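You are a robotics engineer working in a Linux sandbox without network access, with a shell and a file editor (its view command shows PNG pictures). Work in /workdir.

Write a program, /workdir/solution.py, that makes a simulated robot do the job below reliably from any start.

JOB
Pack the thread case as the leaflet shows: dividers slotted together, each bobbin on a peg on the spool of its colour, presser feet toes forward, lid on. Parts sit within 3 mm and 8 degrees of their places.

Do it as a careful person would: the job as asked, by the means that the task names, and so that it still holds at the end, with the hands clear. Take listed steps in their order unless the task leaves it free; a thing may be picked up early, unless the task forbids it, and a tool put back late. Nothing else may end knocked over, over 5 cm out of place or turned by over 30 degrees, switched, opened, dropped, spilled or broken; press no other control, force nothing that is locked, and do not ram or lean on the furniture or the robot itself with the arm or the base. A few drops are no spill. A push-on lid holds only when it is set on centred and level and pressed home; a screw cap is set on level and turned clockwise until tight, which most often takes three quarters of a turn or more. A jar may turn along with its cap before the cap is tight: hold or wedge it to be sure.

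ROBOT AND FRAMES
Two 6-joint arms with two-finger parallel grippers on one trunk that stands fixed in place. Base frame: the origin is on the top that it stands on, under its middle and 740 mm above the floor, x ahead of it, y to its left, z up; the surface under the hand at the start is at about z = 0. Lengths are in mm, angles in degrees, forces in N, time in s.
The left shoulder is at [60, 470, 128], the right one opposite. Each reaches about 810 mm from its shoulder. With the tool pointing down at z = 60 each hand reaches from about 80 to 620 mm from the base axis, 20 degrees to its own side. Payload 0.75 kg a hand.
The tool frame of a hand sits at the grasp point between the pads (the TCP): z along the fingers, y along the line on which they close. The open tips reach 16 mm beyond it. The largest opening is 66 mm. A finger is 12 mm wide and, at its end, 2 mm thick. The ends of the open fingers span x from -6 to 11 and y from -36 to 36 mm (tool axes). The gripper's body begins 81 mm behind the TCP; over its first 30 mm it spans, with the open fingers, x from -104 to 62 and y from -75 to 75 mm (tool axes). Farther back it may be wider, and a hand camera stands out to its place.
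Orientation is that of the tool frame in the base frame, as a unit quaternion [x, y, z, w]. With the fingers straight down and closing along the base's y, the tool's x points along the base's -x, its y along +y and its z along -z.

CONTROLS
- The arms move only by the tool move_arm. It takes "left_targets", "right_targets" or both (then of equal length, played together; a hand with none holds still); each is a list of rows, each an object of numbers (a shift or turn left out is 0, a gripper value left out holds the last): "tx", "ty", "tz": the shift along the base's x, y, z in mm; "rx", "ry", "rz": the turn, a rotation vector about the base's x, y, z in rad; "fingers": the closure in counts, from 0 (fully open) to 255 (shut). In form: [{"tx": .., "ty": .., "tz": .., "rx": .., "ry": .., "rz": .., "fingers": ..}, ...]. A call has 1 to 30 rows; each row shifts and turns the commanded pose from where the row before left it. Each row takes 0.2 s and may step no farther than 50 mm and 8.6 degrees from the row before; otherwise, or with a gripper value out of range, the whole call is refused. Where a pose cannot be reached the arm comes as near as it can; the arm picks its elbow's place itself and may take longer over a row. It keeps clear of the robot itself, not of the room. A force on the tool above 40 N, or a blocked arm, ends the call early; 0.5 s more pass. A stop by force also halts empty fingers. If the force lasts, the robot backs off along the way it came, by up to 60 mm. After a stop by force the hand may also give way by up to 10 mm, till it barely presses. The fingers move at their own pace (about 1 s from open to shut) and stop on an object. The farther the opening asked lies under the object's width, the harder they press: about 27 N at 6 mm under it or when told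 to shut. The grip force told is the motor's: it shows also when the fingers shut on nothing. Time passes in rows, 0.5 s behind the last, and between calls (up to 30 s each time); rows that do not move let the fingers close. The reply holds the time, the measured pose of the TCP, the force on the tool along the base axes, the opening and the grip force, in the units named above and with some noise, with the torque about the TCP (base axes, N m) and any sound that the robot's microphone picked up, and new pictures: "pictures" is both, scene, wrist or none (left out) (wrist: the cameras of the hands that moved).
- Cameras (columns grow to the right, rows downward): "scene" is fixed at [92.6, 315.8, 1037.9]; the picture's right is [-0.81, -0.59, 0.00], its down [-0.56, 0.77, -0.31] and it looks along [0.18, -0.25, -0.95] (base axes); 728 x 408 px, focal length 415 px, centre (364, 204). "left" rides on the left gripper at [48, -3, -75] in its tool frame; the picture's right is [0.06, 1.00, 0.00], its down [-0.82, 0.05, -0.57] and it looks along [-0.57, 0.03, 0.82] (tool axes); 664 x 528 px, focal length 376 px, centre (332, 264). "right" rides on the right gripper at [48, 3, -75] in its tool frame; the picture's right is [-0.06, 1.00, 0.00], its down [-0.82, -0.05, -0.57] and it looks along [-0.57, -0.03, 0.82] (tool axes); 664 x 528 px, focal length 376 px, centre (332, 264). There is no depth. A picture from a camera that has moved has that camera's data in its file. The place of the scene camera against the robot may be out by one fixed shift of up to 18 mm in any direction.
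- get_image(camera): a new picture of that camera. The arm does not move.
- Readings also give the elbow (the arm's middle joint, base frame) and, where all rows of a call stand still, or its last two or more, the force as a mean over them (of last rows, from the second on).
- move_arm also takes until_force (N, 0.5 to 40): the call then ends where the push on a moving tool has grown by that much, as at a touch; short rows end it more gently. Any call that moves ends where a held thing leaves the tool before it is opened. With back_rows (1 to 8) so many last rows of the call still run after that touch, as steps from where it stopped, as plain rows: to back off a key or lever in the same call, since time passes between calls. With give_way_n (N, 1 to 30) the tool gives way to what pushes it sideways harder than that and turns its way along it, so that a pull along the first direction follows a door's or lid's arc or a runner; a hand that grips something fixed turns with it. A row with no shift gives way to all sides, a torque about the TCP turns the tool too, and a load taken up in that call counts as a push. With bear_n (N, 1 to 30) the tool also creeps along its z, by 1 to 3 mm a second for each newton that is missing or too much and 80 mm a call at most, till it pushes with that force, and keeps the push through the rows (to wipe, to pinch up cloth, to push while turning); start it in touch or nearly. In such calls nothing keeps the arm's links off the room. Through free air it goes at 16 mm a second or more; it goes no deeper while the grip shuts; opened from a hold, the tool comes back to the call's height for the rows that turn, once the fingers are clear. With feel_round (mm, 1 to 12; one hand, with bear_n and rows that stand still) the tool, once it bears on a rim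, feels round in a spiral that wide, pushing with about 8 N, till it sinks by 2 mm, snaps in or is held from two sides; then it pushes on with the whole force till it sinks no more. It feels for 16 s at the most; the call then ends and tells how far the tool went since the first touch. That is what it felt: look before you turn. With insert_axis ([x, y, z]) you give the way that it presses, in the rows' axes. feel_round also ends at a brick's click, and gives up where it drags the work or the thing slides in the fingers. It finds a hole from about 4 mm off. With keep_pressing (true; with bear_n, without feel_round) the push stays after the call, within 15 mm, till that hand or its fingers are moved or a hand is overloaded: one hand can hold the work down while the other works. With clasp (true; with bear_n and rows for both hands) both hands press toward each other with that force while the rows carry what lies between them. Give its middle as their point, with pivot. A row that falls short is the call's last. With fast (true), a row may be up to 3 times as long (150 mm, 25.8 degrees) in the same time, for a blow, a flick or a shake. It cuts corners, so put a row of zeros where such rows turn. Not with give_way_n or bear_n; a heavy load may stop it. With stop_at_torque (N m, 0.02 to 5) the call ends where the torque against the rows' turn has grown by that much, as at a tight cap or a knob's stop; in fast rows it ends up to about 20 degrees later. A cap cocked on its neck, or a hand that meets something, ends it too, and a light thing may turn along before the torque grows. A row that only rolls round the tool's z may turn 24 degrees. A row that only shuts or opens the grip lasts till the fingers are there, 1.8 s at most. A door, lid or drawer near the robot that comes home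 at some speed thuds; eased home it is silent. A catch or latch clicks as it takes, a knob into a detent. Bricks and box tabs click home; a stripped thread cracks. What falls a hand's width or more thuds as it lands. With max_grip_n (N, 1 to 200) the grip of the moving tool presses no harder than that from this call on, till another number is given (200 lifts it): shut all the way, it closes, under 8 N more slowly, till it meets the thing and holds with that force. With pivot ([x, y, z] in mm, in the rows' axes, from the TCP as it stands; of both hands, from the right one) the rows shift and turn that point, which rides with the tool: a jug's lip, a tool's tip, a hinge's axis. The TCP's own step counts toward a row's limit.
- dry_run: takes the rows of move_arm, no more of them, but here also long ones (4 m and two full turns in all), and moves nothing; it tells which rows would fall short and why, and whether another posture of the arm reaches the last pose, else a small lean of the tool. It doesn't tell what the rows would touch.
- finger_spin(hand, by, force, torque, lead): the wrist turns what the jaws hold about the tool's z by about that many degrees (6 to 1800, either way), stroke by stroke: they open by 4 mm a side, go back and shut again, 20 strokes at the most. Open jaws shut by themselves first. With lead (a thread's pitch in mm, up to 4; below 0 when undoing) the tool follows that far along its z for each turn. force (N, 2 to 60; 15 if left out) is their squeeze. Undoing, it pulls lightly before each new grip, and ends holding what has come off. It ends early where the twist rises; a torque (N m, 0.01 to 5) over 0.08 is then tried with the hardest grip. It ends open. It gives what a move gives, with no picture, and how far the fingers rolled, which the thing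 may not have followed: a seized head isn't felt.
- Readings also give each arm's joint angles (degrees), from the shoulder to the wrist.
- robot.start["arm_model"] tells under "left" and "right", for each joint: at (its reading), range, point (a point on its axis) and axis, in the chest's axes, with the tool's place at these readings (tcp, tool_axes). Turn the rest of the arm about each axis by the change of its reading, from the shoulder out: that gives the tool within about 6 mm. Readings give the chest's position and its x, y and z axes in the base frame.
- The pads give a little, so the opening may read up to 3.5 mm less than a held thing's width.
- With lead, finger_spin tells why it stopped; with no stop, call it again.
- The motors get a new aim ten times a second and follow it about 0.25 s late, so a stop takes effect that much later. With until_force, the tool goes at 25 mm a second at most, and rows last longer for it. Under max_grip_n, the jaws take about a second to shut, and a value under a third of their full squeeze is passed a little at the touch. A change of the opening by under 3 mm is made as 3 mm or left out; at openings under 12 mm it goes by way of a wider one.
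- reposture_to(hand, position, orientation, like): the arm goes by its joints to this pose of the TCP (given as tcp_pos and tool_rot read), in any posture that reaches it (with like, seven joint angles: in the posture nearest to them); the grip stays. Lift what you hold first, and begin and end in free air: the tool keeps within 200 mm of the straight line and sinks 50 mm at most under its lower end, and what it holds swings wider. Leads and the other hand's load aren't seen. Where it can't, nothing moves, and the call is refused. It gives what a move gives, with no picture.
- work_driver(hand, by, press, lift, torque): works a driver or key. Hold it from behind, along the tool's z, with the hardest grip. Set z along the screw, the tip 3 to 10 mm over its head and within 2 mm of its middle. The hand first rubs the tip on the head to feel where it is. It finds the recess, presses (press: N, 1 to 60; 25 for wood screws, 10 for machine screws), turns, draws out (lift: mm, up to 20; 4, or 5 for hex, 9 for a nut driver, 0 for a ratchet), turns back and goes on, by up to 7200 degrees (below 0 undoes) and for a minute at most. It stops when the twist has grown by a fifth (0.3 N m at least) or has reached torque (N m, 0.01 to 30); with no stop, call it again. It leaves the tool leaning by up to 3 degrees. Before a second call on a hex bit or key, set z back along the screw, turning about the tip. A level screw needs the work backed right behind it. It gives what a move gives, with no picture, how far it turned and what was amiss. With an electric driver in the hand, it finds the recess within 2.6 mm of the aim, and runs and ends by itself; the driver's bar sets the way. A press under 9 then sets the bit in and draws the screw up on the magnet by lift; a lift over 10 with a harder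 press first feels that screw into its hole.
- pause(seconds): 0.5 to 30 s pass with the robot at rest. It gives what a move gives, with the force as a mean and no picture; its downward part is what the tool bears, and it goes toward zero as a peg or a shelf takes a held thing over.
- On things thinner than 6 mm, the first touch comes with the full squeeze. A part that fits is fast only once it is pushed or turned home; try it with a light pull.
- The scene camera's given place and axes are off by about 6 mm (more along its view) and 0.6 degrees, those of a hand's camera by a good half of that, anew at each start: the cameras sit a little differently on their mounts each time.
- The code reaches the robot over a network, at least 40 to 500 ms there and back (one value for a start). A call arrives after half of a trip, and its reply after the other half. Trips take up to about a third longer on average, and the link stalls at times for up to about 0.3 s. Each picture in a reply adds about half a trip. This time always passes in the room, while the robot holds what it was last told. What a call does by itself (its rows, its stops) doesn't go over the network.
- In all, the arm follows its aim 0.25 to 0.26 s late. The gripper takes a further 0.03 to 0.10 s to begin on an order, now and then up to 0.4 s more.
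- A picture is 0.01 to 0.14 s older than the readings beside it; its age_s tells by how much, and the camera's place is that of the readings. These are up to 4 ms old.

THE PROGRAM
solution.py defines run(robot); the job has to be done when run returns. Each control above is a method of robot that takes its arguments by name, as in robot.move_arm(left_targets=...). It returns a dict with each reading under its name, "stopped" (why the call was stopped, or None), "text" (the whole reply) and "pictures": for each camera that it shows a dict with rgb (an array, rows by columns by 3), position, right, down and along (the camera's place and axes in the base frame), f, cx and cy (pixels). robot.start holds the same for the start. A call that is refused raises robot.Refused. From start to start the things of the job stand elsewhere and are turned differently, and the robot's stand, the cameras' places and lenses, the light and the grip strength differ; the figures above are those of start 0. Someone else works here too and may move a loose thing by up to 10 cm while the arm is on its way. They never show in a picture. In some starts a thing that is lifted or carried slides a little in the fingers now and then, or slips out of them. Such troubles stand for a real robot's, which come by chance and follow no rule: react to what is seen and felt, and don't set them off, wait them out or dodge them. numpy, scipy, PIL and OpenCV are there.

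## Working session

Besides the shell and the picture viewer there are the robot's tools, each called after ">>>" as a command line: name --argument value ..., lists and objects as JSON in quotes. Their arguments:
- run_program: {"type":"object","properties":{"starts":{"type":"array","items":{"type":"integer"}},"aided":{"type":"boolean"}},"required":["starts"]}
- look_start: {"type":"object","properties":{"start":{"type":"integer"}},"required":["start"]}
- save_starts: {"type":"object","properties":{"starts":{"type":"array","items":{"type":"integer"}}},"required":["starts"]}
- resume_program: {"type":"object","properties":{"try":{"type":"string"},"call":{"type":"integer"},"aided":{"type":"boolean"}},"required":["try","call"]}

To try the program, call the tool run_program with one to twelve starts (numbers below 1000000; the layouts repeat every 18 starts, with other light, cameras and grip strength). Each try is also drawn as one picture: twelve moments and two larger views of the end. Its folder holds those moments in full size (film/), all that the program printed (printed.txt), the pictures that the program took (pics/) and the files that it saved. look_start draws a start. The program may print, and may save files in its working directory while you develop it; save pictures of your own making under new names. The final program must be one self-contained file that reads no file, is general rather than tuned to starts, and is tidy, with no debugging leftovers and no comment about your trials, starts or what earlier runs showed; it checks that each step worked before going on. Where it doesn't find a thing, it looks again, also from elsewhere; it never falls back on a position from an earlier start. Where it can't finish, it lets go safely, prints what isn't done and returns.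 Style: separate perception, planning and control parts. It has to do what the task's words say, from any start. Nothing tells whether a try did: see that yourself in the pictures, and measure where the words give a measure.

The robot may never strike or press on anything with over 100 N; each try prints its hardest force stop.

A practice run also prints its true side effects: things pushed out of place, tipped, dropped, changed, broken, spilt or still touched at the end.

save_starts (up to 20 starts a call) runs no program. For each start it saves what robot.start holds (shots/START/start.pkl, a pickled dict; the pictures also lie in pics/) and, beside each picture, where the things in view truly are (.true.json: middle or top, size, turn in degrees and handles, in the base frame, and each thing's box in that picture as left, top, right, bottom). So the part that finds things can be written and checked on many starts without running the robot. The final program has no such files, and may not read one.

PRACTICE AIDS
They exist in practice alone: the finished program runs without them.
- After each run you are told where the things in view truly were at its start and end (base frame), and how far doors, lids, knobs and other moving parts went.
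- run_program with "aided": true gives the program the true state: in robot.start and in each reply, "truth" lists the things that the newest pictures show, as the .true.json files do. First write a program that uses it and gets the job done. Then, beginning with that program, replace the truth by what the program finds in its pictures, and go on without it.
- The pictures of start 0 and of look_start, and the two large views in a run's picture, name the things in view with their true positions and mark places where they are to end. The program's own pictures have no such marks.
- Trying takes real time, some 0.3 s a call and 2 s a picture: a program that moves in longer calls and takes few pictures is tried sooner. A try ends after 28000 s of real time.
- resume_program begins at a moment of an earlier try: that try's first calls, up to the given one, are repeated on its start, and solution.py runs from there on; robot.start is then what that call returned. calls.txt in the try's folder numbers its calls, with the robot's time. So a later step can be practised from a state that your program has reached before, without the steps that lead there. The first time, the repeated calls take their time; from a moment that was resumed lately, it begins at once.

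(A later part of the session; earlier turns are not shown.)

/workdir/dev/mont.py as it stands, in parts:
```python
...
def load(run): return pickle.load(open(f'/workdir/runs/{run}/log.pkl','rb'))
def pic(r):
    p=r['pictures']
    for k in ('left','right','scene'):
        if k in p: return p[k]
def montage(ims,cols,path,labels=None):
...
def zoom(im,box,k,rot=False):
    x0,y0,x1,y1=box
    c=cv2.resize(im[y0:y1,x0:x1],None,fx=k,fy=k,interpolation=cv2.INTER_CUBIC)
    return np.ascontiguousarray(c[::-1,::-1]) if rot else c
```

```bash
cd /workdir/dev && cat p3_edges.py p4_belief.py
```

```text
# ============================================================================
# Perception: fitting a shape to the edges in a picture
# ============================================================================

class View:
    """One picture, with the part of it that the robot's own fingers leave free."""

    def __init__(self, picture):
        self.rgb = cv2.GaussianBlur(picture['rgb'].astype(np.float32), (0, 0), 0.6)
        self.f = picture['f']
        self.centre = np.array([picture['cx'], picture['cy']]) - 0.5
        self.told = pose(picture['position'], Rotation.from_matrix(
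            np.array([picture['right'], picture['down'], picture['along']]).T).as_matrix())
        self.free = np.zeros(self.rgb.shape[:2], np.uint8)
        self.free[2:-2, 2:-2] = 1

    def project(self, points):
        return points[..., :2] / np.maximum(points[..., 2:], 1e-3) * self.f + self.centre

    def rays(self, pixels):
        flat = (np.asarray(pixels, float) - self.centre) / self.f
        return np.concatenate([flat, np.ones_like(flat[..., :1])], -1)

    def read(self, image, pixels):
        grid = np.asarray(pixels, np.float32).reshape(len(pixels), -1, 2)
        values = cv2.remap(image, grid, None, cv2.INTER_LINEAR, borderMode=cv2.BORDER_REPLICATE)
        return values.reshape(np.shape(pixels)[:-1] + image.shape[2:])

    def shows(self, points):
        return (self.read(self.free, self.project(points)) > 0) & (points[..., 2] > 20)

    def across(self, points, tangents):
        """Unit vectors in the picture across the edges through these points."""
        way = unit(self.project(points + 0.1 * tangents) - self.project(points))
        return np.c_[-way[:, 1], way[:, 0]]


def cast_all(bodies, rays):
    """Depth, normal and colour of the first body (shape, pose in the camera) that each ray meets."""
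    depth, normal = np.full(len(rays), np.inf), np.zeros((len(rays), 3))
    colour = np.tile(np.array(TABLE, float), (len(rays), 1))
    ways = unit(rays)
    for shape, t in bodies:
        near = np.flatnonzero(np.linalg.norm(np.cross(ways, apply(t, shape.middle)), axis=1) < shape.radius)
        if len(near):
            d, n, c = shape.cast(inverse(t)[:3, 3], rays[near] @ t[:3, :3])
            first = d < depth[near]
            depth[near[first]], normal[near[first]], colour[near[first]] = d[first], n[first] @ t[:3, :3].T, c[first]
    return depth, normal, colour


def shaded(colour, normal, up):
    """Log colour of a surface that is lit from above; a zero normal is the table's."""
    lift = np.where(normal.any(1), normal @ up, 1.0)
    return np.log(colour * (0.66 + 0.34 * lift[:, None]) + 8)


def visible_edges(view, shape, t, others, up, most=320):
    """Points on the shape's visible edges, their tangents and the change of colour across them."""
    spacing = max(3.5 * np.linalg.norm(apply(t, shape.middle)) / view.f, shape.radius / 40)
    points, tangents, _ = shape.edges(inverse(t)[:3, 3], spacing)
    keep = view.shows(apply(t, points))
    if keep.sum() < 3:
        return points[:0], points[:0], points[:0]
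    points, tangents = points[keep], tangents[keep]
    seen, bodies = apply(t, points), [(shape, t)] + others
    keep = cast_all(bodies, seen / seen[:, 2:])[0] > seen[:, 2] - 0.15
    points, tangents, seen = points[keep], tangents[keep], seen[keep]
    pixels, across = view.project(seen), view.across(seen, tangents @ t[:3, :3].T)
    (_, n0, c0), (_, n1, c1) = (cast_all(bodies, view.rays(pixels + s * across)) for s in (-1.2, 1.2))
    change = shaded(c1, n1, up) - shaded(c0, n0, up)
    keep = np.flatnonzero((np.linalg.norm(change, axis=1) > 0.1) | (n0.any(1) != n1.any(1)))
    keep = keep[np.unique(np.round(pixels[keep] / 1.5), axis=0, return_index=True)[1]]
    keep = np.sort(keep)[np.linspace(0, len(keep) - 1, min(most, len(keep))).astype(int)]
    return points[keep], tangents[keep], change[keep]


def edge_candidates(view, pixels, across, change, reach):
    """For each point, where edges cross its normal and how much each looks like the expected one."""
    offsets = np.arange(-reach - 3, reach + 4)
    along = np.c_[across[:, 1], -across[:, 0]]
    lines = pixels[:, None] + offsets[:, None] * across[:, None]
    profile = sum(view.read(view.rgb, lines + s * along[:, None]) for s in (-1.3, 0, 1.3)) / 3
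    slope = np.linalg.norm(profile[:, 3:-1] - profile[:, 1:-3], axis=2)
    before, here, after = slope[:, :-2], slope[:, 1:-1], slope[:, 2:]
    where = offsets[3:-3] + 0.5 * (after - before) / np.maximum(2 * here - before - after, 1e-3)
    logs = np.log(np.maximum(profile, 0) + 8)
    step = logs[:, 5:-1] - logs[:, 1:-5]
    light, wanted_light = step.mean(2), change.mean(1)[:, None]
    hue, wanted_hue = step - light[..., None], (change - wanted_light)[:, None]
    misfit = ((light - wanted_light) / (0.15 + 0.5 * np.abs(wanted_light))) ** 2 \
        + ((hue - wanted_hue) ** 2).sum(2) / (0.07 + 0.45 * np.linalg.norm(wanted_hue, axis=2)) ** 2
    size = (step ** 2).sum(2)
    weight = size / (size + 0.08 ** 2) * (0.12 + 0.88 * np.exp(-misfit / 2))
    weight *= (here >= before) & (here > after) & (view.read(view.free, lines[:, 3:-3]) > 0)
    best = np.argsort(-weight, axis=1)[:, :2 + reach // 5]
    weight = np.take_along_axis(weight, best, 1)
    return np.where(weight > 0, np.take_along_axis(where, best, 1), 1e3), weight


def edge_slopes(view, t, points, across):
    """How far each edge point moves across its edge, in pixels, for a step of the body."""
    seen = apply(t, points)
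    pull = np.c_[across, -(across * seen[:, :2]).sum(1) / seen[:, 2]] * view.f / seen[:, 2:] @ t[:3, :3]
    return np.c_[pull, np.cross(points, pull) * np.pi / 180]


def align_edges(slopes, where, weight, mean, cov, spread):
    """The most likely step of the body, from many starts; with its information and its match."""
    stray, worth = 0.1, 0.2
    firm = np.linalg.inv(cov)

    def closeness(steps, width):
        return weight * np.exp(-0.5 * ((where - (steps @ slopes.T)[..., None]) / width) ** 2)

    def merit(steps, width):
        return (np.log1p(closeness(steps, width).max(2) / stray).sum(1) * worth
                - 0.5 * np.einsum('hi,ij,hj->h', steps - mean, firm, steps - mean))

    steps, widths = np.zeros((1, 6)), [1.5, 1.0, 0.7, 0.7]
    if spread > 1.5:
        wide = max(spread / 3.5, 1.5)
        tries = mean + 1.2 * np.random.default_rng(0).normal(size=(400, 6)) @ np.linalg.cholesky(cov).T
        steps = np.vstack([steps, tries[np.argsort(-merit(tries, wide))[:20]]])
        widths = list(np.geomspace(wide, 0.8, 9))
    for width in widths:
        share = closeness(steps, width)
        share /= share.sum(2, keepdims=True) + stray
        gain = worth / (0.6 * width) ** 2
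        information = gain * (slopes.T * share.sum(2)[:, None]) @ slopes
        pull = gain * (share * where).sum(2) @ slopes
        steps = np.linalg.solve(information + firm, (pull + firm @ mean)[..., None])[..., 0]
    best = merit(steps, 0.9).argmax()
    return steps[best], information[best], pull[best], closeness(steps[best:best + 1], 1.0).max(2).mean()


class Fit:
    """A body's pose in the camera, what the picture alone tells about a step from it, and the match."""

    def __init__(self, t, information, pull, match, count):
        self.pose, self.information, self.pull, self.match, self.count = t, information, pull, match, count


def fit_edges(view, edges_at, guess, cov):
    """Fits a body to the picture. edges_at(pose) gives its visible edges, cov the guess's doubt."""
    t, cov = guess, cov + np.eye(6) * 1e-4
    for attempt in range(4):
        points, tangents, change = edges_at(t)
        if len(points) < 8:
            return None
        seen = apply(t, points)
        across = view.across(seen, tangents @ t[:3, :3].T)
        slopes = edge_slopes(view, t, points, across)
        if attempt == 0:
            spread = np.sqrt(np.percentile(np.einsum('ni,ij,nj->n', slopes, cov, slopes), 80))
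        where, weight = edge_candidates(view, view.project(seen), across, change, int(min(3 * spread + 4, 70)))
        step, information, pull, match = align_edges(slopes, where, weight, step_of(inverse(t) @ guess), cov, spread)
        t = t @ nudge(step)
        moved = np.abs(slopes @ step).max()
        if moved < 2.5 and spread < 8:
            break
        spread = min(spread, moved) / 5
    return Fit(t, information, pull - information @ step, match, len(points))


def finger_outline(gap, side):
    """Corners of one finger's outline in the tool frame: outer edge, tip, inner edge."""
    corners = np.array([(12.87, 19.14, -23.45), (4.93, 1.5, 16), (4.93, 0, 16), (-4.93, 0, 16), (-26.6, 6, -43.45)])
    return (corners + (0, gap / 2, 0)) * (1, side, 1)


def hide_fingers(view, mount, gap):
    """Takes the fingers out of the view's free part."""
    hidden = np.zeros_like(view.free)
    for side in (-1, 1):
        c = view.project(apply(inverse(mount), finger_outline(gap, side)))
        outer, inner = c[1] + unit(c[0] - c[1]) * 900, c[3] + unit(c[4] - c[3]) * 900
        outline = [c[1], c[2], c[3], inner, (outer[0], inner[1]), outer]
        cv2.fillPoly(hidden, [np.round(outline).astype(np.int32)], 1)
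        if gap < 36:
            base = view.project(apply(inverse(mount), [(30, side * (gap / 2 + 9), -48), (30, side * 99, -48)]))
            cv2.fillPoly(hidden, [np.round([base[0], base[1], (base[1, 0], 999), (base[0, 0], 999)]).astype(np.int32)], 1)
    view.free[cv2.dilate(hidden, np.ones((7, 7), np.uint8)) > 0] = 0


def finger_edges(gap):
    """Points on the fingers' outline, their tangents and the change of colour across them."""
    points, tangents = [], []
    for side in (-1, 1):
        c = finger_outline(gap, side)
        for a, b, shares in ((c[0], c[1], (0.3, 0.96, 24)), (c[2], c[3], (0.12, 0.88, 12)), (c[3], c[4], (0.04, 0.8, 24))):
            points += list(a + np.linspace(*shares)[:, None] * (b - a))
            tangents += [unit(b - a) * side] * shares[2]
    return np.array(points), np.array(tangents), np.full((len(points), 3), 1.3)


# ============================================================================
# Perception: one Kalman filter over the arms' errors, the cameras and all things
# ============================================================================

class Frame:
    """A pose in a parent frame (None is the base), whose doubt the filter keeps."""

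    def __init__(self, parent, local):
        self.parent, self.local = parent, local

    def link(self):
        """The pose in the parent, and how it steps with this frame's unknowns."""
        return self.local, np.eye(6)

    def correct(self, step):
        self.local = self.local @ nudge(step)

    @property
    def pose(self):
        return self.local if self.parent is None else self.parent.pose @ self.local


class Tool(Frame):
    """Where the fingers truly are: the motors' readings with fixed, load-bound and passing errors."""

    FIXED = (0.6, 0.5, 0.6, 1.5, 2.5, 2.5)
    SAG = (0.001, 0.03, 0.05, 0.3, 0.4, 0.001)
    PASSING = np.array([0.05, 0.06, 0.08, 0.1, 0.1, 0.1])
    DOUBT = np.r_[FIXED, SAG, PASSING, 1, 0.5, 1]

    def __init__(self, linkage, q):
        self.parent, self.linkage, self.q = None, linkage, q
        self.errors = np.r_[np.zeros(18), 3, 0, 0]
        self.correct(0)

    def error_at(self, q):
        return self.errors[:6] + self.errors[6:12] * self.linkage.loads(q) + self.errors[12:18]

    def pose_at(self, q):
        return self.linkage.tool(q + self.error_at(q)) @ pose(self.errors[18:])

    def angles(self, tools):
        """The readings at which the fingers are truly at these poses."""
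        q = self.linkage.angles(tools @ pose(-self.errors[18:]))
        return q - self.error_at(q - self.errors[:6] if q.ndim == 1 else self.q)

    def link(self):
        joints = np.kron(np.eye(2), self.local[:3, :3].T) @ self.linkage.slopes(self.q + self.error_at(self.q))
        return self.local, np.hstack([joints, joints * self.linkage.loads(self.q), joints, np.eye(6, 3)])

    def correct(self, step):
        self.errors = self.errors + step
        self.local = self.pose_at(self.q)


class Belief:
    """The joint doubt about all frames."""

    PICTURE_FLOOR = np.diag([0.12, 0.12, 0.2, 0.12, 0.12, 0.08]) ** 2

    def __init__(self):
        self.cov, self.slots = np.zeros((0, 0)), {}

    def add(self, frame, doubt):
        n = len(self.cov)
        self.slots[frame] = slice(n, n + len(doubt))
        self.cov = np.pad(self.cov, (0, len(doubt)))
        self.loosen(frame, doubt)
        return frame

    def loosen(self, frame, doubt):
        slot = self.slots[frame]
        self.cov[slot, slot] += np.diag(np.square(doubt))

    def in_base(self, frame):
        if frame is None:
            return np.eye(4), np.zeros((6, len(self.cov)))
        (t, slopes), (local, own) = self.in_base(frame.parent), frame.link()
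        slopes = carry_step(inverse(local)) @ slopes
        slopes[:, self.slots[frame]] += own
        return t @ local, slopes

    def between(self, a, b):
        """The pose of b in a, and how it steps with all unknowns."""
        (ta, slopes_a), (tb, slopes_b) = self.in_base(a), self.in_base(b)
        t = inverse(ta) @ tb
        return t, slopes_b - carry_step(inverse(t)) @ slopes_a

    def guess(self, a, b):
        t, slopes = self.between(a, b)
        return t, slopes @ self.cov @ slopes.T

    def observe(self, a, b, fit):
        """Takes in a measured pose of b in a."""
        blur = np.linalg.inv(np.eye(6) + fit.information @ self.PICTURE_FLOOR)
        information, pull = blur @ fit.information, blur @ fit.pull
        total = np.zeros(len(self.cov))
        for _ in range(3):
            t, slopes = self.between(a, b)
            shared = self.cov @ slopes.T
            gain = shared @ np.linalg.inv(np.eye(6) + information @ slopes @ shared)
            step = gain @ (pull - information @ (step_of(inverse(fit.pose) @ t) - slopes @ total)) - total
            total += step
            for frame, slot in self.slots.items():
                frame.correct(step[slot])
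        self.cov -= gain @ information @ shared.T
        self.cov = (self.cov + self.cov.T) / 2

    def attach(self, frame, parent, local=None, kept=(1,) * 6, doubt=(0,) * 6):
        """Hangs a frame on a new parent, where it is or at a given pose; only kept axes keep their doubt."""
        t, slopes = self.between(parent, frame)
        if local is not None:
            slopes = np.kron(np.eye(2), local[:3, :3].T @ t[:3, :3]) @ slopes
        slopes = slopes * np.array(kept)[:, None]
        slot, shared = self.slots[frame], slopes @ self.cov
        self.cov[slot], self.cov[:, slot] = shared, shared.T
        self.cov[slot, slot] = shared @ slopes.T
        frame.parent, frame.local = parent, t if local is None else local
        self.loosen(frame, doubt)

    def moved(self, tool, q):
        """New readings: the passing errors fade with the way that each joint went."""
        kept = np.exp(-np.abs(q - tool.q) / 4 - 0.3 * (np.abs(q - tool.q).max() > 0.15))
        rows = np.arange(len(self.cov))[self.slots[tool]][12:18]
        self.cov[rows] *= kept[:, None]
        self.cov[:, rows] *= kept
        self.cov[rows, rows] += (1 - kept ** 2) * tool.PASSING ** 2
        tool.q = q
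        tool.correct(np.r_[np.zeros(12), (kept - 1) * tool.errors[12:18], np.zeros(3)])
```

```bash
cd /workdir/dev && cat xlib.py mont.py dimfit.py t5.py plot.py kin.py; cat ../solution.py
```

```text
import numpy as np, pickle, time, os
from kin import *
LOG=[]
CAM=np.array([48,0,-75.]); ALONG=np.array([-.57,0,.82])
def tool(yaw,pitch=0,roll=0): return Rz(yaw)@Ry(-pitch)@Rx(roll)@DOWN
def view(target,yaw,pitch,dist,off=0):
    R=tool(yaw,pitch)
    d=Ry(off)@ALONG
    return np.array(target,float)-R@(d*dist+CAM),R
class Arm:
    def __init__(s,robot,side):
        s.r=robot; s.side=side
        s.p=np.array(robot.start[side+'_tcp_pos']); s.R=Rot.from_quat(robot.start[side+'_tool_rot']).as_matrix()
    def go(s,p,R,pic='wrist',tag='',still=2,fingers=None,step=40,**kw):
        p=np.array(p,float); d=p-s.p; rv=Rot.from_matrix(R@s.R.T).as_rotvec()
        if ik(s.side,p,R) is None: print('UNREACH',tag,p); return None
        n=int(max(1,np.ceil(np.linalg.norm(d)/step),np.ceil(np.degrees(np.linalg.norm(rv))/8)))
        rows=[dict(tx=d[0]/n,ty=d[1]/n,tz=d[2]/n,rx=rv[0]/n,ry=rv[1]/n,rz=rv[2]/n) for _ in range(n)]+[{}]*still
        rows=[{k:float(v) for k,v in r.items()} for r in rows]
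        if fingers is not None: rows[0]['fingers']=fingers
        r=s.r.move_arm(**{s.side+'_targets':rows},pictures=pic,**kw)
        s.p=p; s.R=R
        mp=np.array(r[s.side+'_tcp_pos']); mR=Rot.from_quat(r[s.side+'_tool_rot']).as_matrix()
        s.mp=mp; s.mR=mR
        print(len(LOG),tag,s.side,np.round(p,1),'err',np.round(mp-p,1),np.round(np.degrees(Rot.from_matrix(mR@R.T).as_rotvec()),1),r['stopped'],'REACH' if 'reach' in r['text'] else '')
        LOG.append(dict(r,cmd=(s.side,p,R),tag=tag))
        return r
def save(): pickle.dump(LOG,open('log.pkl','wb'))
import pickle,sys,numpy as np,cv2
def load(run): return pickle.load(open(f'/workdir/runs/{run}/log.pkl','rb'))
def pic(r):
    p=r['pictures']
    for k in ('left','right','scene'):
        if k in p: return p[k]
def montage(ims,cols,path,labels=None):
    h=max(i.shape[0] for i in ims); w=max(i.shape[1] for i in ims)
    rows=(len(ims)+cols-1)//cols
    out=np.zeros((rows*h,cols*w,3),np.uint8)
    for k,i in enumerate(ims):
        y,x=(k//cols)*h,(k%cols)*w
        out[y:y+i.shape[0],x:x+i.shape[1]]=i
        if labels: cv2.putText(out,str(labels[k]),(x+3,y+14),0,0.45,(255,255,0),1)
    cv2.imwrite(path,out[:,:,::-1])
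def zoom(im,box,k,rot=False):
    x0,y0,x1,y1=box
    c=cv2.resize(im[y0:y1,x0:x1],None,fx=k,fy=k,interpolation=cv2.INTER_CUBIC)
    return np.ascontiguousarray(c[::-1,::-1]) if rot else c
from core import *
import pickle, inspect, time
from mont import *
np.set_printoptions(suppress=True,linewidth=200,precision=2)
_p,_cams,_nom=pickle.load(open('/workdir/dev/fing.pkl','rb'))
def mount(start,side): return pose((0,0,-3.45))@_nom[side]@nudge(_cams[(start%18,side)])
def toolpose(r,s): return pose(r[s+'_tcp_pos'],Rotation.from_quat(r[s+'_tool_rot']).as_matrix())
def getview(r,start):
    side=[k for k in r['pictures'] if k!='scene'][0] if 'cmd' not in r else r['cmd'][0]
    v=View(r['pictures'][side]); m=mount(start,side); hide_fingers(v,m,r[side+'_finger_gap'])
    v.cam=toolpose(r,side)@m; v.side=side; v.mount=m; v.q=np.delete(r[side+'_joint angles'],2); v.tool=toolpose(r,side)
    return v
def loose_cov(v,t,mm=5,deg=2.5):
    G=carry_step(inverse(t)@inverse(v.mount)@pose((0,0,-150)))
    return G@np.diag([mm]*3+[deg]*3)**2@G.T
def draw(v,shape,t,others=(),k=1,box=None,gamma=.7,up=None):
    im=(255*(np.clip(v.rgb,0,255)/255)**gamma).astype(np.uint8)
    P,_,_=visible_edges(v,shape,t,list(others),t[:3,2] if up is None else up,most=900); px=v.project(apply(t,P))
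    if box=='auto':
        c=v.project(apply(t,shape.middle)); h=int(shape.radius/apply(t,shape.middle)[2]*v.f*1.1); k=k/(2*h); box=(c[0]-h,c[1]-h,c[0]+h,c[1]+h)
    if box is None: box=(0,0,im.shape[1],im.shape[0])
    M=np.array([[k,0,-box[0]*k],[0,k,-box[1]*k]],float)
    im=cv2.warpAffine(im,M,(int(round((box[2]-box[0])*k)),int(round((box[3]-box[1])*k))),flags=cv2.INTER_CUBIC)
    for p in (px-box[:2])*k: cv2.circle(im,(int(p[0]*16),int(p[1]*16)),10,(0,255,255),-1,cv2.LINE_AA,4)
    return np.ascontiguousarray(im[::-1,::-1])
def remap_points(s0,s1,P):
    # move edge points of s0 along with their solids to s1
    out=P.copy(); best=np.full(len(P),1e9)
    for f0,h0,f1,h1 in zip(s0.frames,s0.halves,s1.frames,s1.halves):
        l=apply(inverse(f0),P); d=np.abs(l)-h0; e=np.sort(np.abs(d),1)[:,1]+np.maximum(d.max(1),0)
        m=e<best-1e-6; out[m]=apply(f1,l[m]/h0*h1); best[m]=e[m]
    for c0,c1 in zip(s0.cones,s1.cones):
        u=(P[:,2]-c0[0])/(c0[1]-c0[0]); r=np.hypot(P[:,0],P[:,1]); e=np.abs(r-(c0[2]+u*(c0[3]-c0[2])))+np.maximum(np.abs(u-.5)-.5,0)*(c0[1]-c0[0])
        m=e<best-1e-6; k=(c1[2]+u*(c1[3]-c1[2]))/np.maximum(r,1e-6); out[m]=np.c_[P[:,0]*k,P[:,1]*k,c1[0]+u*(c1[1]-c1[0])][m]; best[m]=e[m]
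    return out
def dimfit(builder,items,free,rounds=6,sig=1.5,dims=None,covs=None):
    d={k:float(v.default) for k,v in inspect.signature(builder).parameters.items() if isinstance(v.default,(int,float))}
    if dims: d.update(dims)
    d0=dict(d); n=len(free)
    for it in range(rounds):
        s0=builder(**d); alts=[builder(**{**d,k:d[k]+.01}) for k in free]
        H=np.eye(n)/sig**2; b=np.array([d0[k]-d[k] for k in free])/sig**2; back=[]; ms=[]
        for it_ in items:
            v,t=it_[:2]
            P,Tn,ch=visible_edges(v,s0,t,[],t[:3,2],most=700); seen=apply(t,P); ac=v.across(seen,Tn@t[:3,:3].T)
            J=edge_slopes(v,t,P,ac); D=np.stack([(J[:,:3]*(remap_points(s0,a,P)-P)/.01).sum(1) for a in alts],1)
            wh,wt=edge_candidates(v,v.project(seen),ac,ch,6); width=max(.7,2.5*.7**it)
            sh=wt*np.exp(-.5*(wh/width)**2); ms.append((wt*np.exp(-.5*wh**2)).max(1).mean()); sh/=sh.sum(1,keepdims=True)+.1
            c=sh.sum(1); y=(sh*wh).sum(1)
            A=(J.T*c)@J+np.eye(6)*1e-2; B=(J.T*c)@D; g=J.T@y
            if len(it_)>2: Pi=np.linalg.inv(it_[3]); A=A+Pi; g=g+Pi@step_of(inverse(t)@it_[2])
            Ai=np.linalg.inv(A); H+=(D.T*c)@D-B.T@Ai@B; b+=D.T@y-B.T@Ai@g; back.append((Ai,B,g))
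        x=np.linalg.solve(H,b)
        for k,dx in zip(free,x): d[k]+=dx
        for it_,(Ai,B,g) in zip(items,back): it_[1]=it_[1]@nudge(Ai@(g-B@x))
    print('match',np.round(np.mean(ms),3),{k:round(float(d[k]),2) for k in free},'sd',np.sqrt(np.diag(np.linalg.inv(H))))
    return d
from dimfit import *
import sys
shape=case_shape()
def qread(link,r,side,mode):
    qa=link.angles(toolpose(r,side)); qj=np.delete(r[side+'_joint angles'],2)
    if mode=='tcp': return qa
    if mode=='joint': return qj
    J=link.slopes(qa); Wt=J.T@np.diag([1/.1]*3+[1/.08]*3)**2@J; Wj=np.eye(6)/.04**2
    return np.linalg.solve(Wt+Wj,Wt@qa+Wj@qj)
def runit(start,mode,fits=None):
    st=pickle.load(open(f'../shots/{start}/start.pkl','rb')); L=load(f'006_start{start}')
    T=[t for t in L[1]['truth'] if t['name']=='thread case'][0]
    B=Belief(); table=B.add(Frame(None,np.eye(4)),[.001,.001,1,.05,.05,.001]); case=B.add(Frame(table,standing(*T['centre'][:2],0,T['yaw'])),[5,5,.05,.02,.02,2])
    H={}
    for side,y in (('left',-2.7),('right',2.7)):
        link=Linkage(st,side); tool=B.add(Tool(link,qread(link,st,side,mode)),Tool.DOUBT); v=View(st['pictures'][side])
        cam=B.add(Frame(tool,pose((49,y,-72.8),_nomR[side])),[3,3,5.5,.25,.25,.25]); H[side]=link,tool,cam
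        f=fit_edges(v,lambda t:finger_edges(65.9),*B.guess(cam,tool)); B.observe(cam,tool,f)
    out={}; inn=[]; items=[]
    for i,r in enumerate(L):
        side=r['cmd'][0]; link,tool,cam=H[side]; B.moved(tool,qread(link,r,side,mode))
        if r['tag']!='cal': continue
        g,cov=B.guess(cam,case)
        if fits is None:
            v=View(r['pictures'][side]); hide_fingers(v,cam.local,65.9)
            f=fit_edges(v,lambda t:visible_edges(v,shape,t,[],t[:3,2]),g,cov*2); out[i]=f; items.append([v,f.pose,g,cov])
        else: f=fits[i]
        B.observe(cam,case,f); inn.append(np.r_[step_of(inverse(g)@B.guess(cam,case)[0]),np.sqrt(np.diag(cov)),f.match,side=='left'])
    inn=np.array(inn); late=np.r_[6:36,42:72]
    print(start,mode,'innov',inn[late,:6].std(0),'pred',inn[late,6:12].mean(0),'match',inn[:,12].mean())
    if fits is None:
        print(inn[:4]); print(step_of(case.pose),step_of(table.pose))
        for side in H: print(H[side][1].errors, np.sqrt(np.diag(B.cov)[B.slots[H[side][1]]])[:6])
        pickle.dump(items,open(f'/tmp/items{start}.pkl','wb'))
    return out
import dimfit
_nomR={s:dimfit._nom[s][:3,:3] for s in dimfit._nom}
if __name__=='__main__':
  for start in (0,4):
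    fits=runit(start,'both')
    for m in ('tcp','joint'): runit(start,m,fits)
import numpy as np, cv2
COL=[(200,0,0),(0,140,0),(0,0,220),(200,120,0),(150,0,150),(0,150,150)]
def panel(series,w=420,h=200,title='',lines=True):
    im=np.full((h,w,3),255,np.uint8)
    xs=np.concatenate([np.asarray(s[0],float) for s in series]); ys=np.concatenate([np.asarray(s[1],float) for s in series])
    x0,x1,y0,y1=np.nanmin(xs),np.nanmax(xs),np.nanmin(ys),np.nanmax(ys); x1+=1e-9; y1+=1e-9
    f=lambda x,y:(int(38+(x-x0)/(x1-x0)*(w-45)),int(h-15-(y-y0)/(y1-y0)*(h-30)))
    if y0<0<y1: cv2.line(im,f(x0,0),f(x1,0),(200,200,200))
    for k,(x,y) in enumerate(series):
        P=[f(a,b) for a,b in zip(x,y) if np.isfinite(a+b)]
        for i,p in enumerate(P):
            cv2.circle(im,p,2,COL[k%6],-1)
            if lines and i: cv2.line(im,P[i-1],p,COL[k%6],1)
    for t,p in ((f'{y1:.3g}',(0,18)),(f'{y0:.3g}',(0,h-15)),(f'{x0:.3g}',(38,h-2)),(f'{x1:.3g}',(w-40,h-2)),(title,(w//3,11))): cv2.putText(im,t,p,0,.38,(0,0,0),1)
    return im
import numpy as np
from scipy.spatial.transform import Rotation as Rot
def Rx(a): a=np.radians(a); c,s=np.cos(a),np.sin(a); return np.array([[1,0,0],[0,c,-s],[0,s,c]])
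def Ry(a): a=np.radians(a); c,s=np.cos(a),np.sin(a); return np.array([[c,0,s],[0,1,0],[-s,0,c]])
def Rz(a): a=np.radians(a); c,s=np.cos(a),np.sin(a); return np.array([[c,-s,0],[s,c,0],[0,0,1]])
DOWN=np.diag([-1.,1,-1])
SH={'left':np.array([60,470,128.]),'right':np.array([60,-470,128.])}
SG={'left':-1,'right':1}
TOOL=np.array([[0,0,1],[0,1,0],[-1,0,0.]])
L3=199.7
def fk(side,q):
    s=SG[side]
    R=Rz(s*q[0])@Ry(q[1]); p=SH[side]+R@[60,0,300]
    R=R@Ry(q[2]-90)
    p=p+R@[300,0,0]
    R=R@Rx(s*q[3])@Ry(q[4])@Rx(s*q[5])
    return p+R@[L3,0,0], R@TOOL

LO=np.array([-175,-104,2,-175,-105,-175.]); HI=np.array([175,70,178,175,126,175.])
L1=np.hypot(60,300); A1=np.degrees(np.arctan2(60,300))
def ik(side,p,R):
    s=SG[side]
    w=np.asarray(p,float)-L3*R[:,2]-SH[side]
    az=np.degrees(np.arctan2(w[1],w[0])); r=np.hypot(w[0],w[1]); d=np.linalg.norm(w)
    c=(d*d-L1*L1-300**2)/(2*L1*300)
    if abs(c)>=1: return None
    bend=np.degrees(np.arccos(c))
    up=np.degrees(np.arctan2(w[2],r)+np.arctan2(300*np.sin(np.radians(bend)),L1+300*c))
    q2=90-up-A1; q3=bend+A1
    M=(Rz(az)@Ry(q2+q3-90)).T@R@TOOL.T
    q5=np.degrees(np.arccos(np.clip(M[0,0],-1,1)))
    q4=np.degrees(np.arctan2(M[1,0],-M[2,0])); q6=np.degrees(np.arctan2(M[0,1],M[0,2]))
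    q=np.array([s*az,q2,q3,s*q4,q5,s*q6])
    return q if np.all(q>LO) and np.all(q<HI) else None
import sys; sys.path.insert(0,'/workdir/dev')
from xlib import *
def run(robot):
    L=Arm(robot,'left'); R=Arm(robot,'right')
    T={t['name']:t for t in robot.start['truth']}
    c=np.array(T['thread case']['centre'])
    rng=np.random.default_rng(1)
    R.go([250,-400,230],DOWN,pic='none'); L.go([250,400,230],DOWN,pic='both',tag='scene')
    for A,sg in ((L,1),(R,-1)):
        A.go([200,sg*200,170],tool(0,-10),pic='none')
        for f in (0,60,100,160,200,230,255):
            A.go(A.p,A.R,fingers=f,tag='fing',still=4)
        A.go(A.p,A.R,fingers=0,pic='none')
        shots=[]
        while len(shots)<36:
            yaw=rng.uniform(-110,110)-sg*60
            p,Rm=view(c+[rng.normal(0,20),rng.normal(0,20),0],yaw,rng.uniform(-30,25),rng.uniform(200,330),off=rng.uniform(0,12))
            Rm=Rot.from_rotvec(Rz(yaw)[:,0]*np.radians(rng.uniform(-20,20))).as_matrix()@Rm
            q=ik(A.side,p,Rm)
            if q is None or q[2]<28 or abs(q[5])>150 or q[4]>120 or p[2]<135 or p[0]>450 or p[0]<130: continue
            shots.append((yaw*sg,p,Rm))
        shots.sort(key=lambda s:-s[0])
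        for _,p,Rm in shots: A.go(p,Rm,tag='cal')
        A.go([250,sg*200,230],tool(-sg*80),pic='none')
        if sg<0:
            A.go([400,-120,230],tool(0,15),pic='none')
            for t,d in (([585,-20,45],170),([640,-40,115],170),([640,40,115],190),([700,-30,190],220)):
                A.go(*view(t,15,15 if t[2]<100 else 30,d),tag='leaf')
            A.go([400,-120,230],tool(0,15),pic='none')
        A.go([250,sg*400,230],DOWN,pic='none')
    save()
```

View /workdir/start0/pics/000_scene.png

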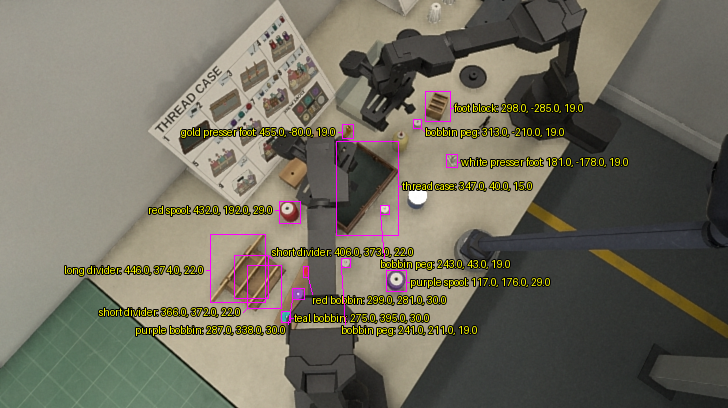

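```bash
cd /workdir && ls shots/0 shots/0/pics runs/004_start0 | head -40; cat shots/0/pics/*scene*.true.json | head -80
```

```text
runs/004_start0:
calls.txt
film
film.png
log.pkl
pics
printed.txt
solution.py

shots/0:
pics
start.pkl

shots/0/pics:
000_left.json
000_left.png
000_left.true.json
000_right.json
000_right.png
000_right.true.json
000_scene.json
000_scene.png
000_scene.true.json
{"time_s": 0.0, "things": [{"name": "thread case", "centre": [347.0, 40.0, 15.0], "size": [215.0, 138.0, 30.0], "yaw": -92.0, "tilt": 0, "foot_top_z": [0.0, 30.0], "box": [336, 141, 398, 235]}, {"name": "long divider", "centre": [446.0, 374.0, 22.0], "size": [197.0, 4.0, 24.0], "yaw": -88.0, "tilt": 0, "foot_top_z": [10.0, 34.0], "box": [210, 234, 265, 302]}, {"name": "short divider", "centre": [366.0, 372.0, 22.0], "size": [119.0, 4.0, 24.0], "yaw": -88.0, "tilt": 0, "foot_top_z": [10.0, 34.0], "box": [247, 265, 281, 308]}, {"name": "short divider", "centre": [406.0, 373.0, 22.0], "size": [119.0, 4.0, 24.0], "yaw": -88.0, "tilt": 0, "foot_top_z": [10.0, 34.0], "box": [234, 255, 268, 298]}, {"name": "red spool", "centre": [432.0, 192.0, 29.0], "size": [44.0, 42.0, 58.0], "yaw": 88.0, "tilt": 0, "foot_top_z": [0.0, 58.0], "box": [279, 201, 300, 223]}, {"name": "bobbin peg", "centre": [243.0, 43.0, 19.0], "size": [21.0, 21.0, 38.0], "yaw": -1.0, "tilt": 0, "foot_top_z": [0.0, 38.0], "box": [380, 205, 389, 214]}, {"name": "red bobbin", "centre": [299.0, 281.0, 30.0], "size": [25.0, 24.0, 11.0], "yaw": -78.0, "tilt": 0, "foot_top_z": [24.0, 35.0], "box": [303, 266, 308, 277]}, {"name": "teal spool", "centre": [328.0, 201.0, 29.0], "size": [44.0, 42.0, 58.0], "yaw": -170.0, "tilt": 0, "foot_top_z": [0.0, 58.0]}, {"name": "bobbin peg", "centre": [313.0, -210.0, 19.0], "size": [21.0, 21.0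, 38.0], "yaw": 67.0, "tilt": 0, "foot_top_z": [0.0, 38.0], "box": [413, 119, 421, 128]}, {"name": "teal bobbin", "centre": [275.0, 395.0, 30.0], "size": [25.0, 24.0, 11.0], "yaw": -78.0, "tilt": 0, "foot_top_z": [24.0, 35.0], "box": [281, 311, 290, 322]}, {"name": "purple spool", "centre": [117.0, 176.0, 29.0], "size": [44.0, 42.0, 58.0], "yaw": -143.0, "tilt": 0, "foot_top_z": [0.0, 58.0], "box": [386, 270, 406, 291]}, {"name": "bobbin peg", "centre": [241.0, 211.0, 19.0], "size": [21.0, 21.0, 38.0], "yaw": -79.0, "tilt": 0, "foot_top_z": [0.0, 38.0], "box": [341, 258, 350, 267]}, {"name": "purple bobbin", "centre": [287.0, 338.0, 30.0], "size": [25.0, 24.0, 11.0], "yaw": -78.0, "tilt": 0, "foot_top_z": [24.0, 35.0], "box": [292, 288, 304, 299]}, {"name": "foot block", "centre": [298.0, -285.0, 19.0], "size": [59.0, 46.0, 38.0], "yaw": -78.0, "tilt": 0, "foot_top_z": [0.0, 38.0], "box": [425, 91, 450, 121]}, {"name": "gold presser foot", "centre": [455.0, -80.0, 19.0], "size": [12.0, 36.0, 38.0], "yaw": 175.0, "tilt": 0, "foot_top_z": [0.0, 38.0], "box": [342, 124, 353, 138]}, {"name": "white presser foot", "centre": [181.0, -178.0, 19.0], "size": [12.0, 36.0, 38.0], "yaw": 65.0, "tilt": 0, "foot_top_z": [0.0, 38.0], "box": [446, 154, 457, 167]}]}
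```

```bash
cd /workdir/dev && cat > /tmp/m1.py <<'E'
import sys; sys.path.insert(0,'/workdir/dev')
from mont import *
L=load('004_start0')
for i,r in enumerate(L): print(i,r['tag'],r['cmd'][0],end=' | ')
ims=[np.ascontiguousarray(pic(L[i])['rgb'][::-1,::-1]) for i in (13,14,15,18,19,23)]
montage(ims,3,'/workdir/v/a.png',[13,14,15,18,19,23])
E
python /tmp/m1.py
```

```text
0  right | 1  left | 2 leaf left | 3 leaf left | 4  left | 5 case left | 6 case front left | 7 case far guide left | 8  left | 9  left | 10 case left guide left | 11  left | 12  left | 13 rack left | 14 rack2 left | 15 rack3 left | 16  left | 17  left | 18 bobbins left | 19 peg left | 20 peg left | 21  left | 22  left | 23 spool left | 24  left | 25 block right | 26 block right | 27  right | 28  right | 29 block right | 30  right | 31  right | 32 white right | 33  right | 34  right | 35 white right | 36  right | 37  right | 38 gold right | 39  right | 40  right | 41 gold right | 42  right | 43  right | 44 lid right | 45  right | 46  right | 47 oil right | 48  right | 49  right | 50 tin right | 51  right | 
```

View /workdir/v/a.png

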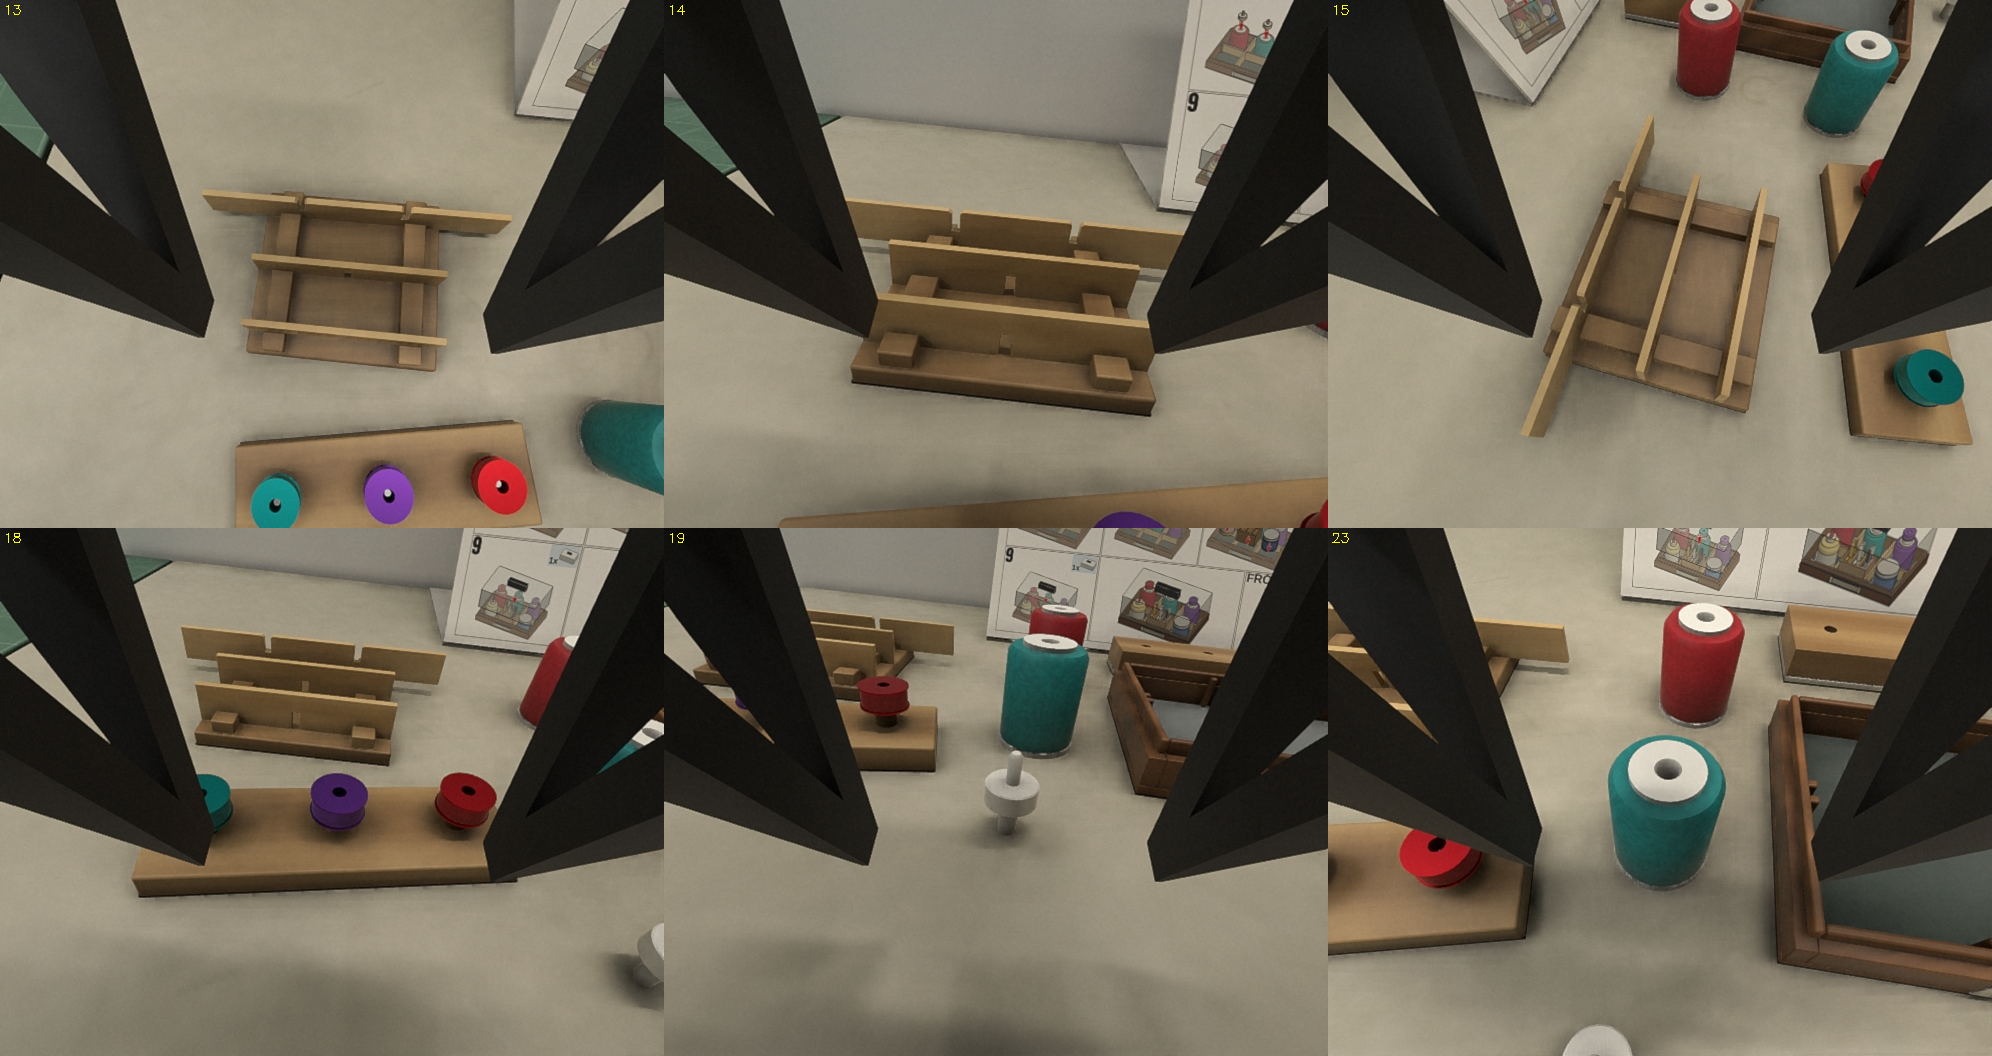

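```bash
cd /workdir/dev && cat > /tmp/m1.py <<'E'
import sys; sys.path.insert(0,'/workdir/dev')
from mont import *
L=load('004_start0')
idx=(25,26,29,32,35,38,44,47,50)
ims=[np.ascontiguousarray(pic(L[i])['rgb'][::-1,::-1]) for i in idx]
montage(ims,3,'/workdir/v/a.png',idx)
E
python /tmp/m1.py
```

```text
(no output)
```

View /workdir/v/a.png

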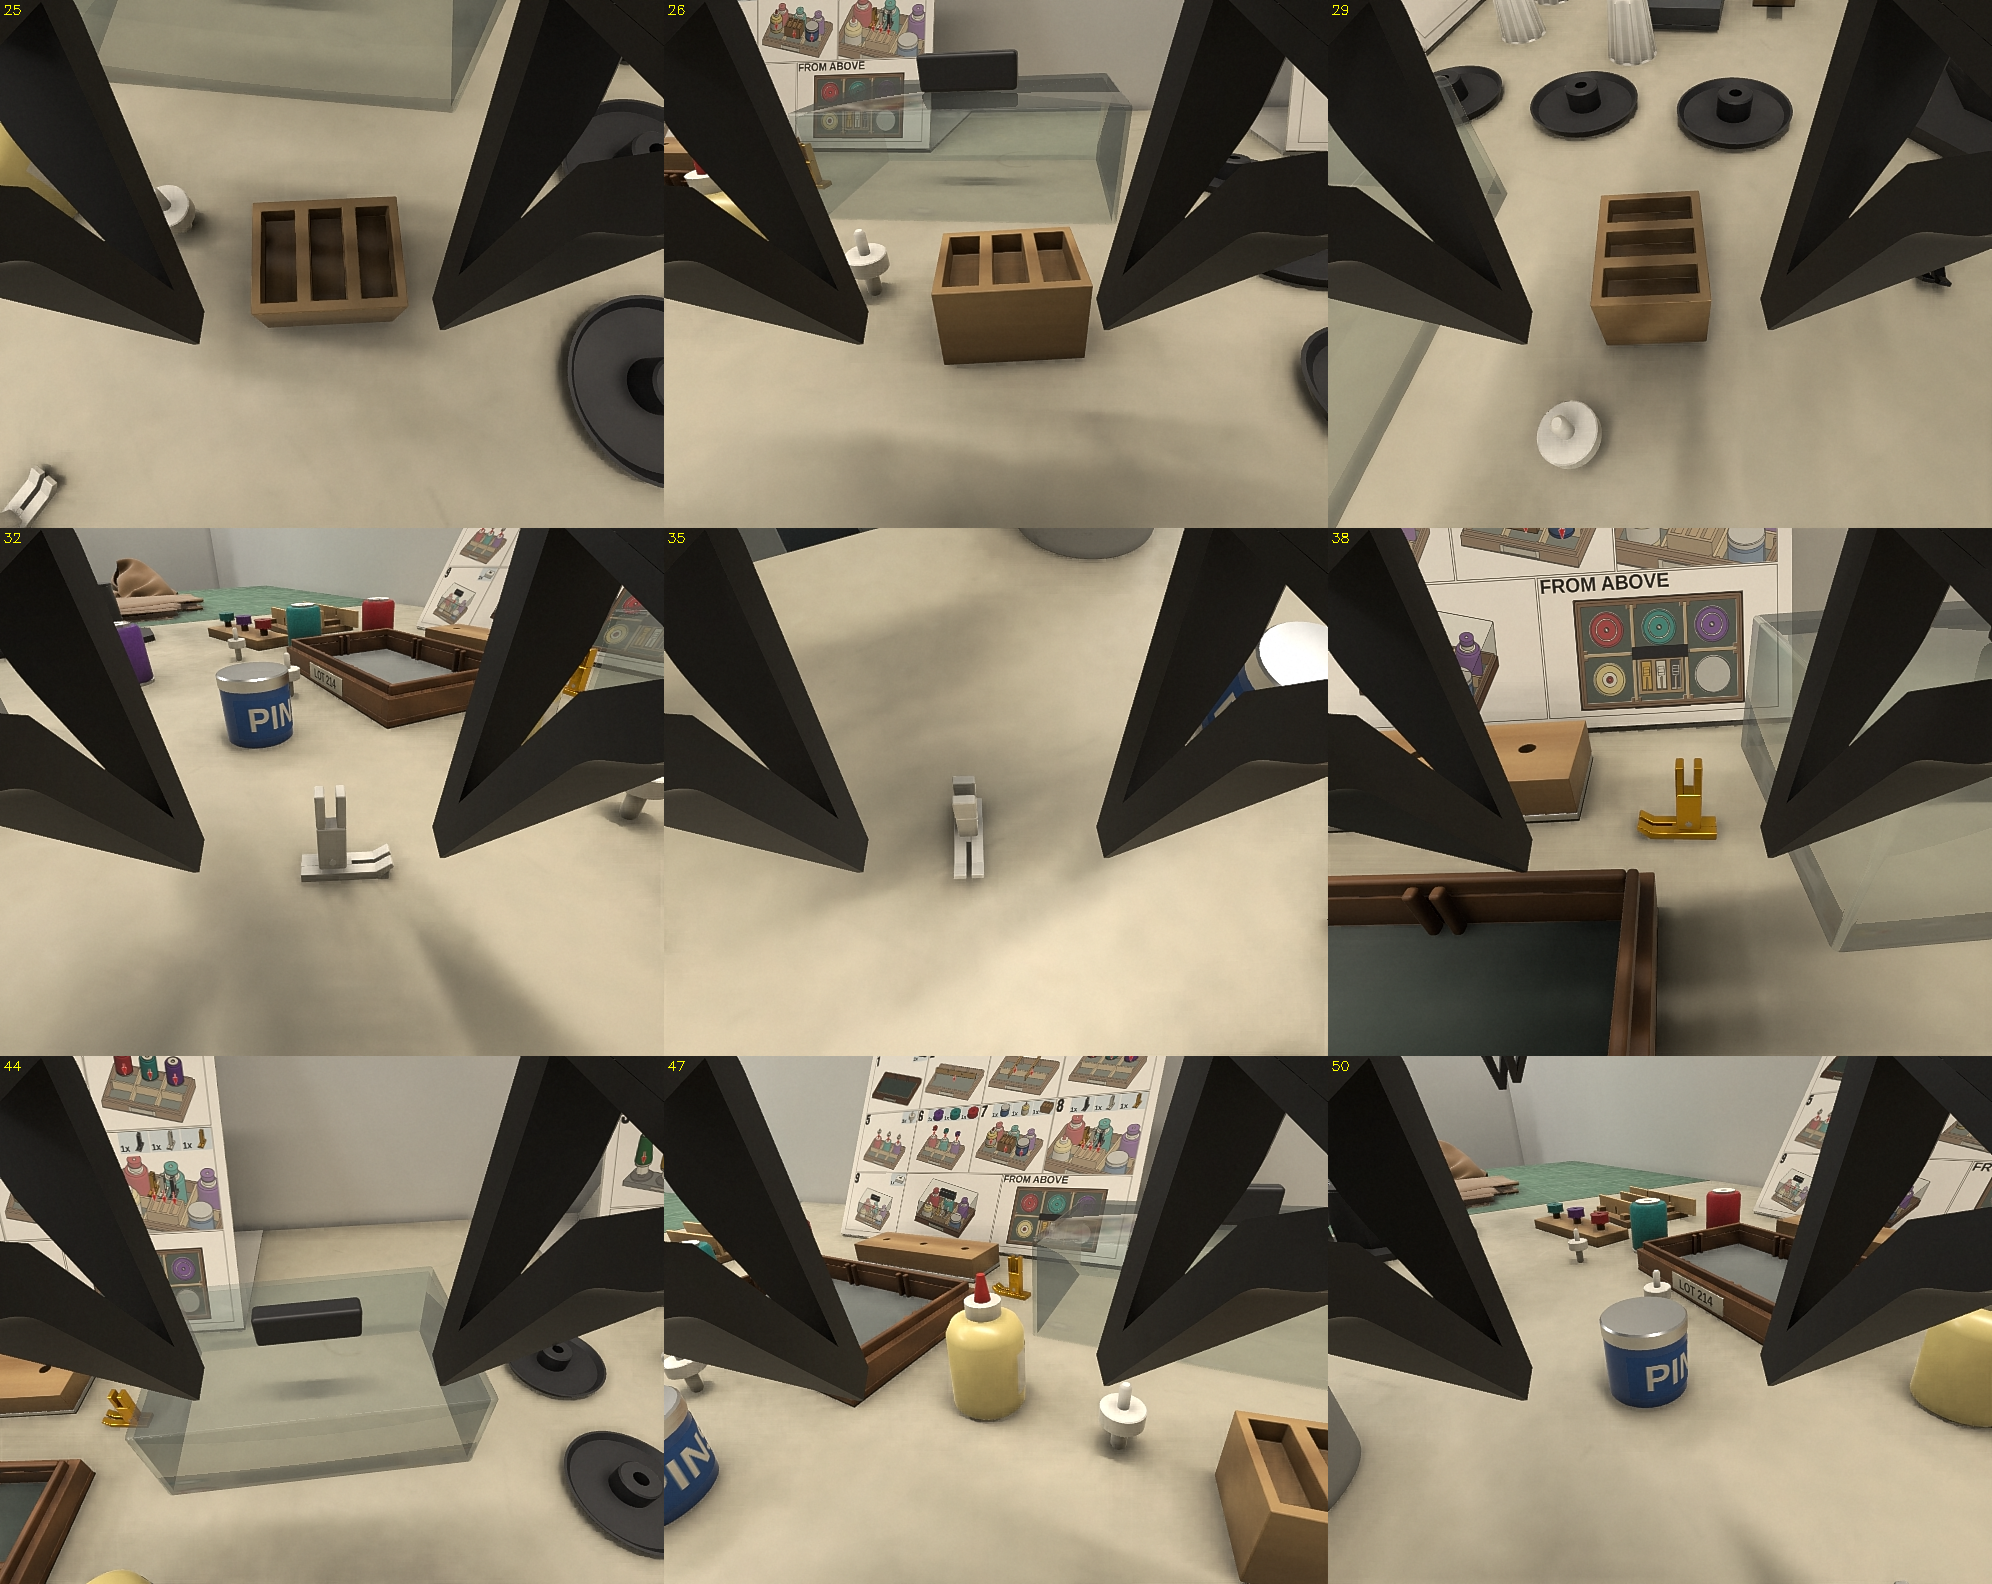

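```bash
cd /workdir/dev && cat > /tmp/m1.py <<'E'
import sys; sys.path.insert(0,'/workdir/dev')
from mont import *
L=load('004_start0')
f=lambda r: np.ascontiguousarray(pic(r)['rgb'][::-1,::-1])
ims=[zoom(f(L[38]),(235,55,425,190),3),zoom(f(L[32]),(285,250,405,365),3.5),zoom(f(L[38]),(295,220,400,320),4)]
for run in ('006_start0','006_start4'):
    M=[r for r in load(run) if r['tag']=='leaf']
    print(len(M))
    ims+=[cv2.resize(f(r),None,fx=.86,fy=.77) for r in M[:3]]
montage(ims,3,'/workdir/v/a.png')
E
python /tmp/m1.py
```

```text
1
1
```

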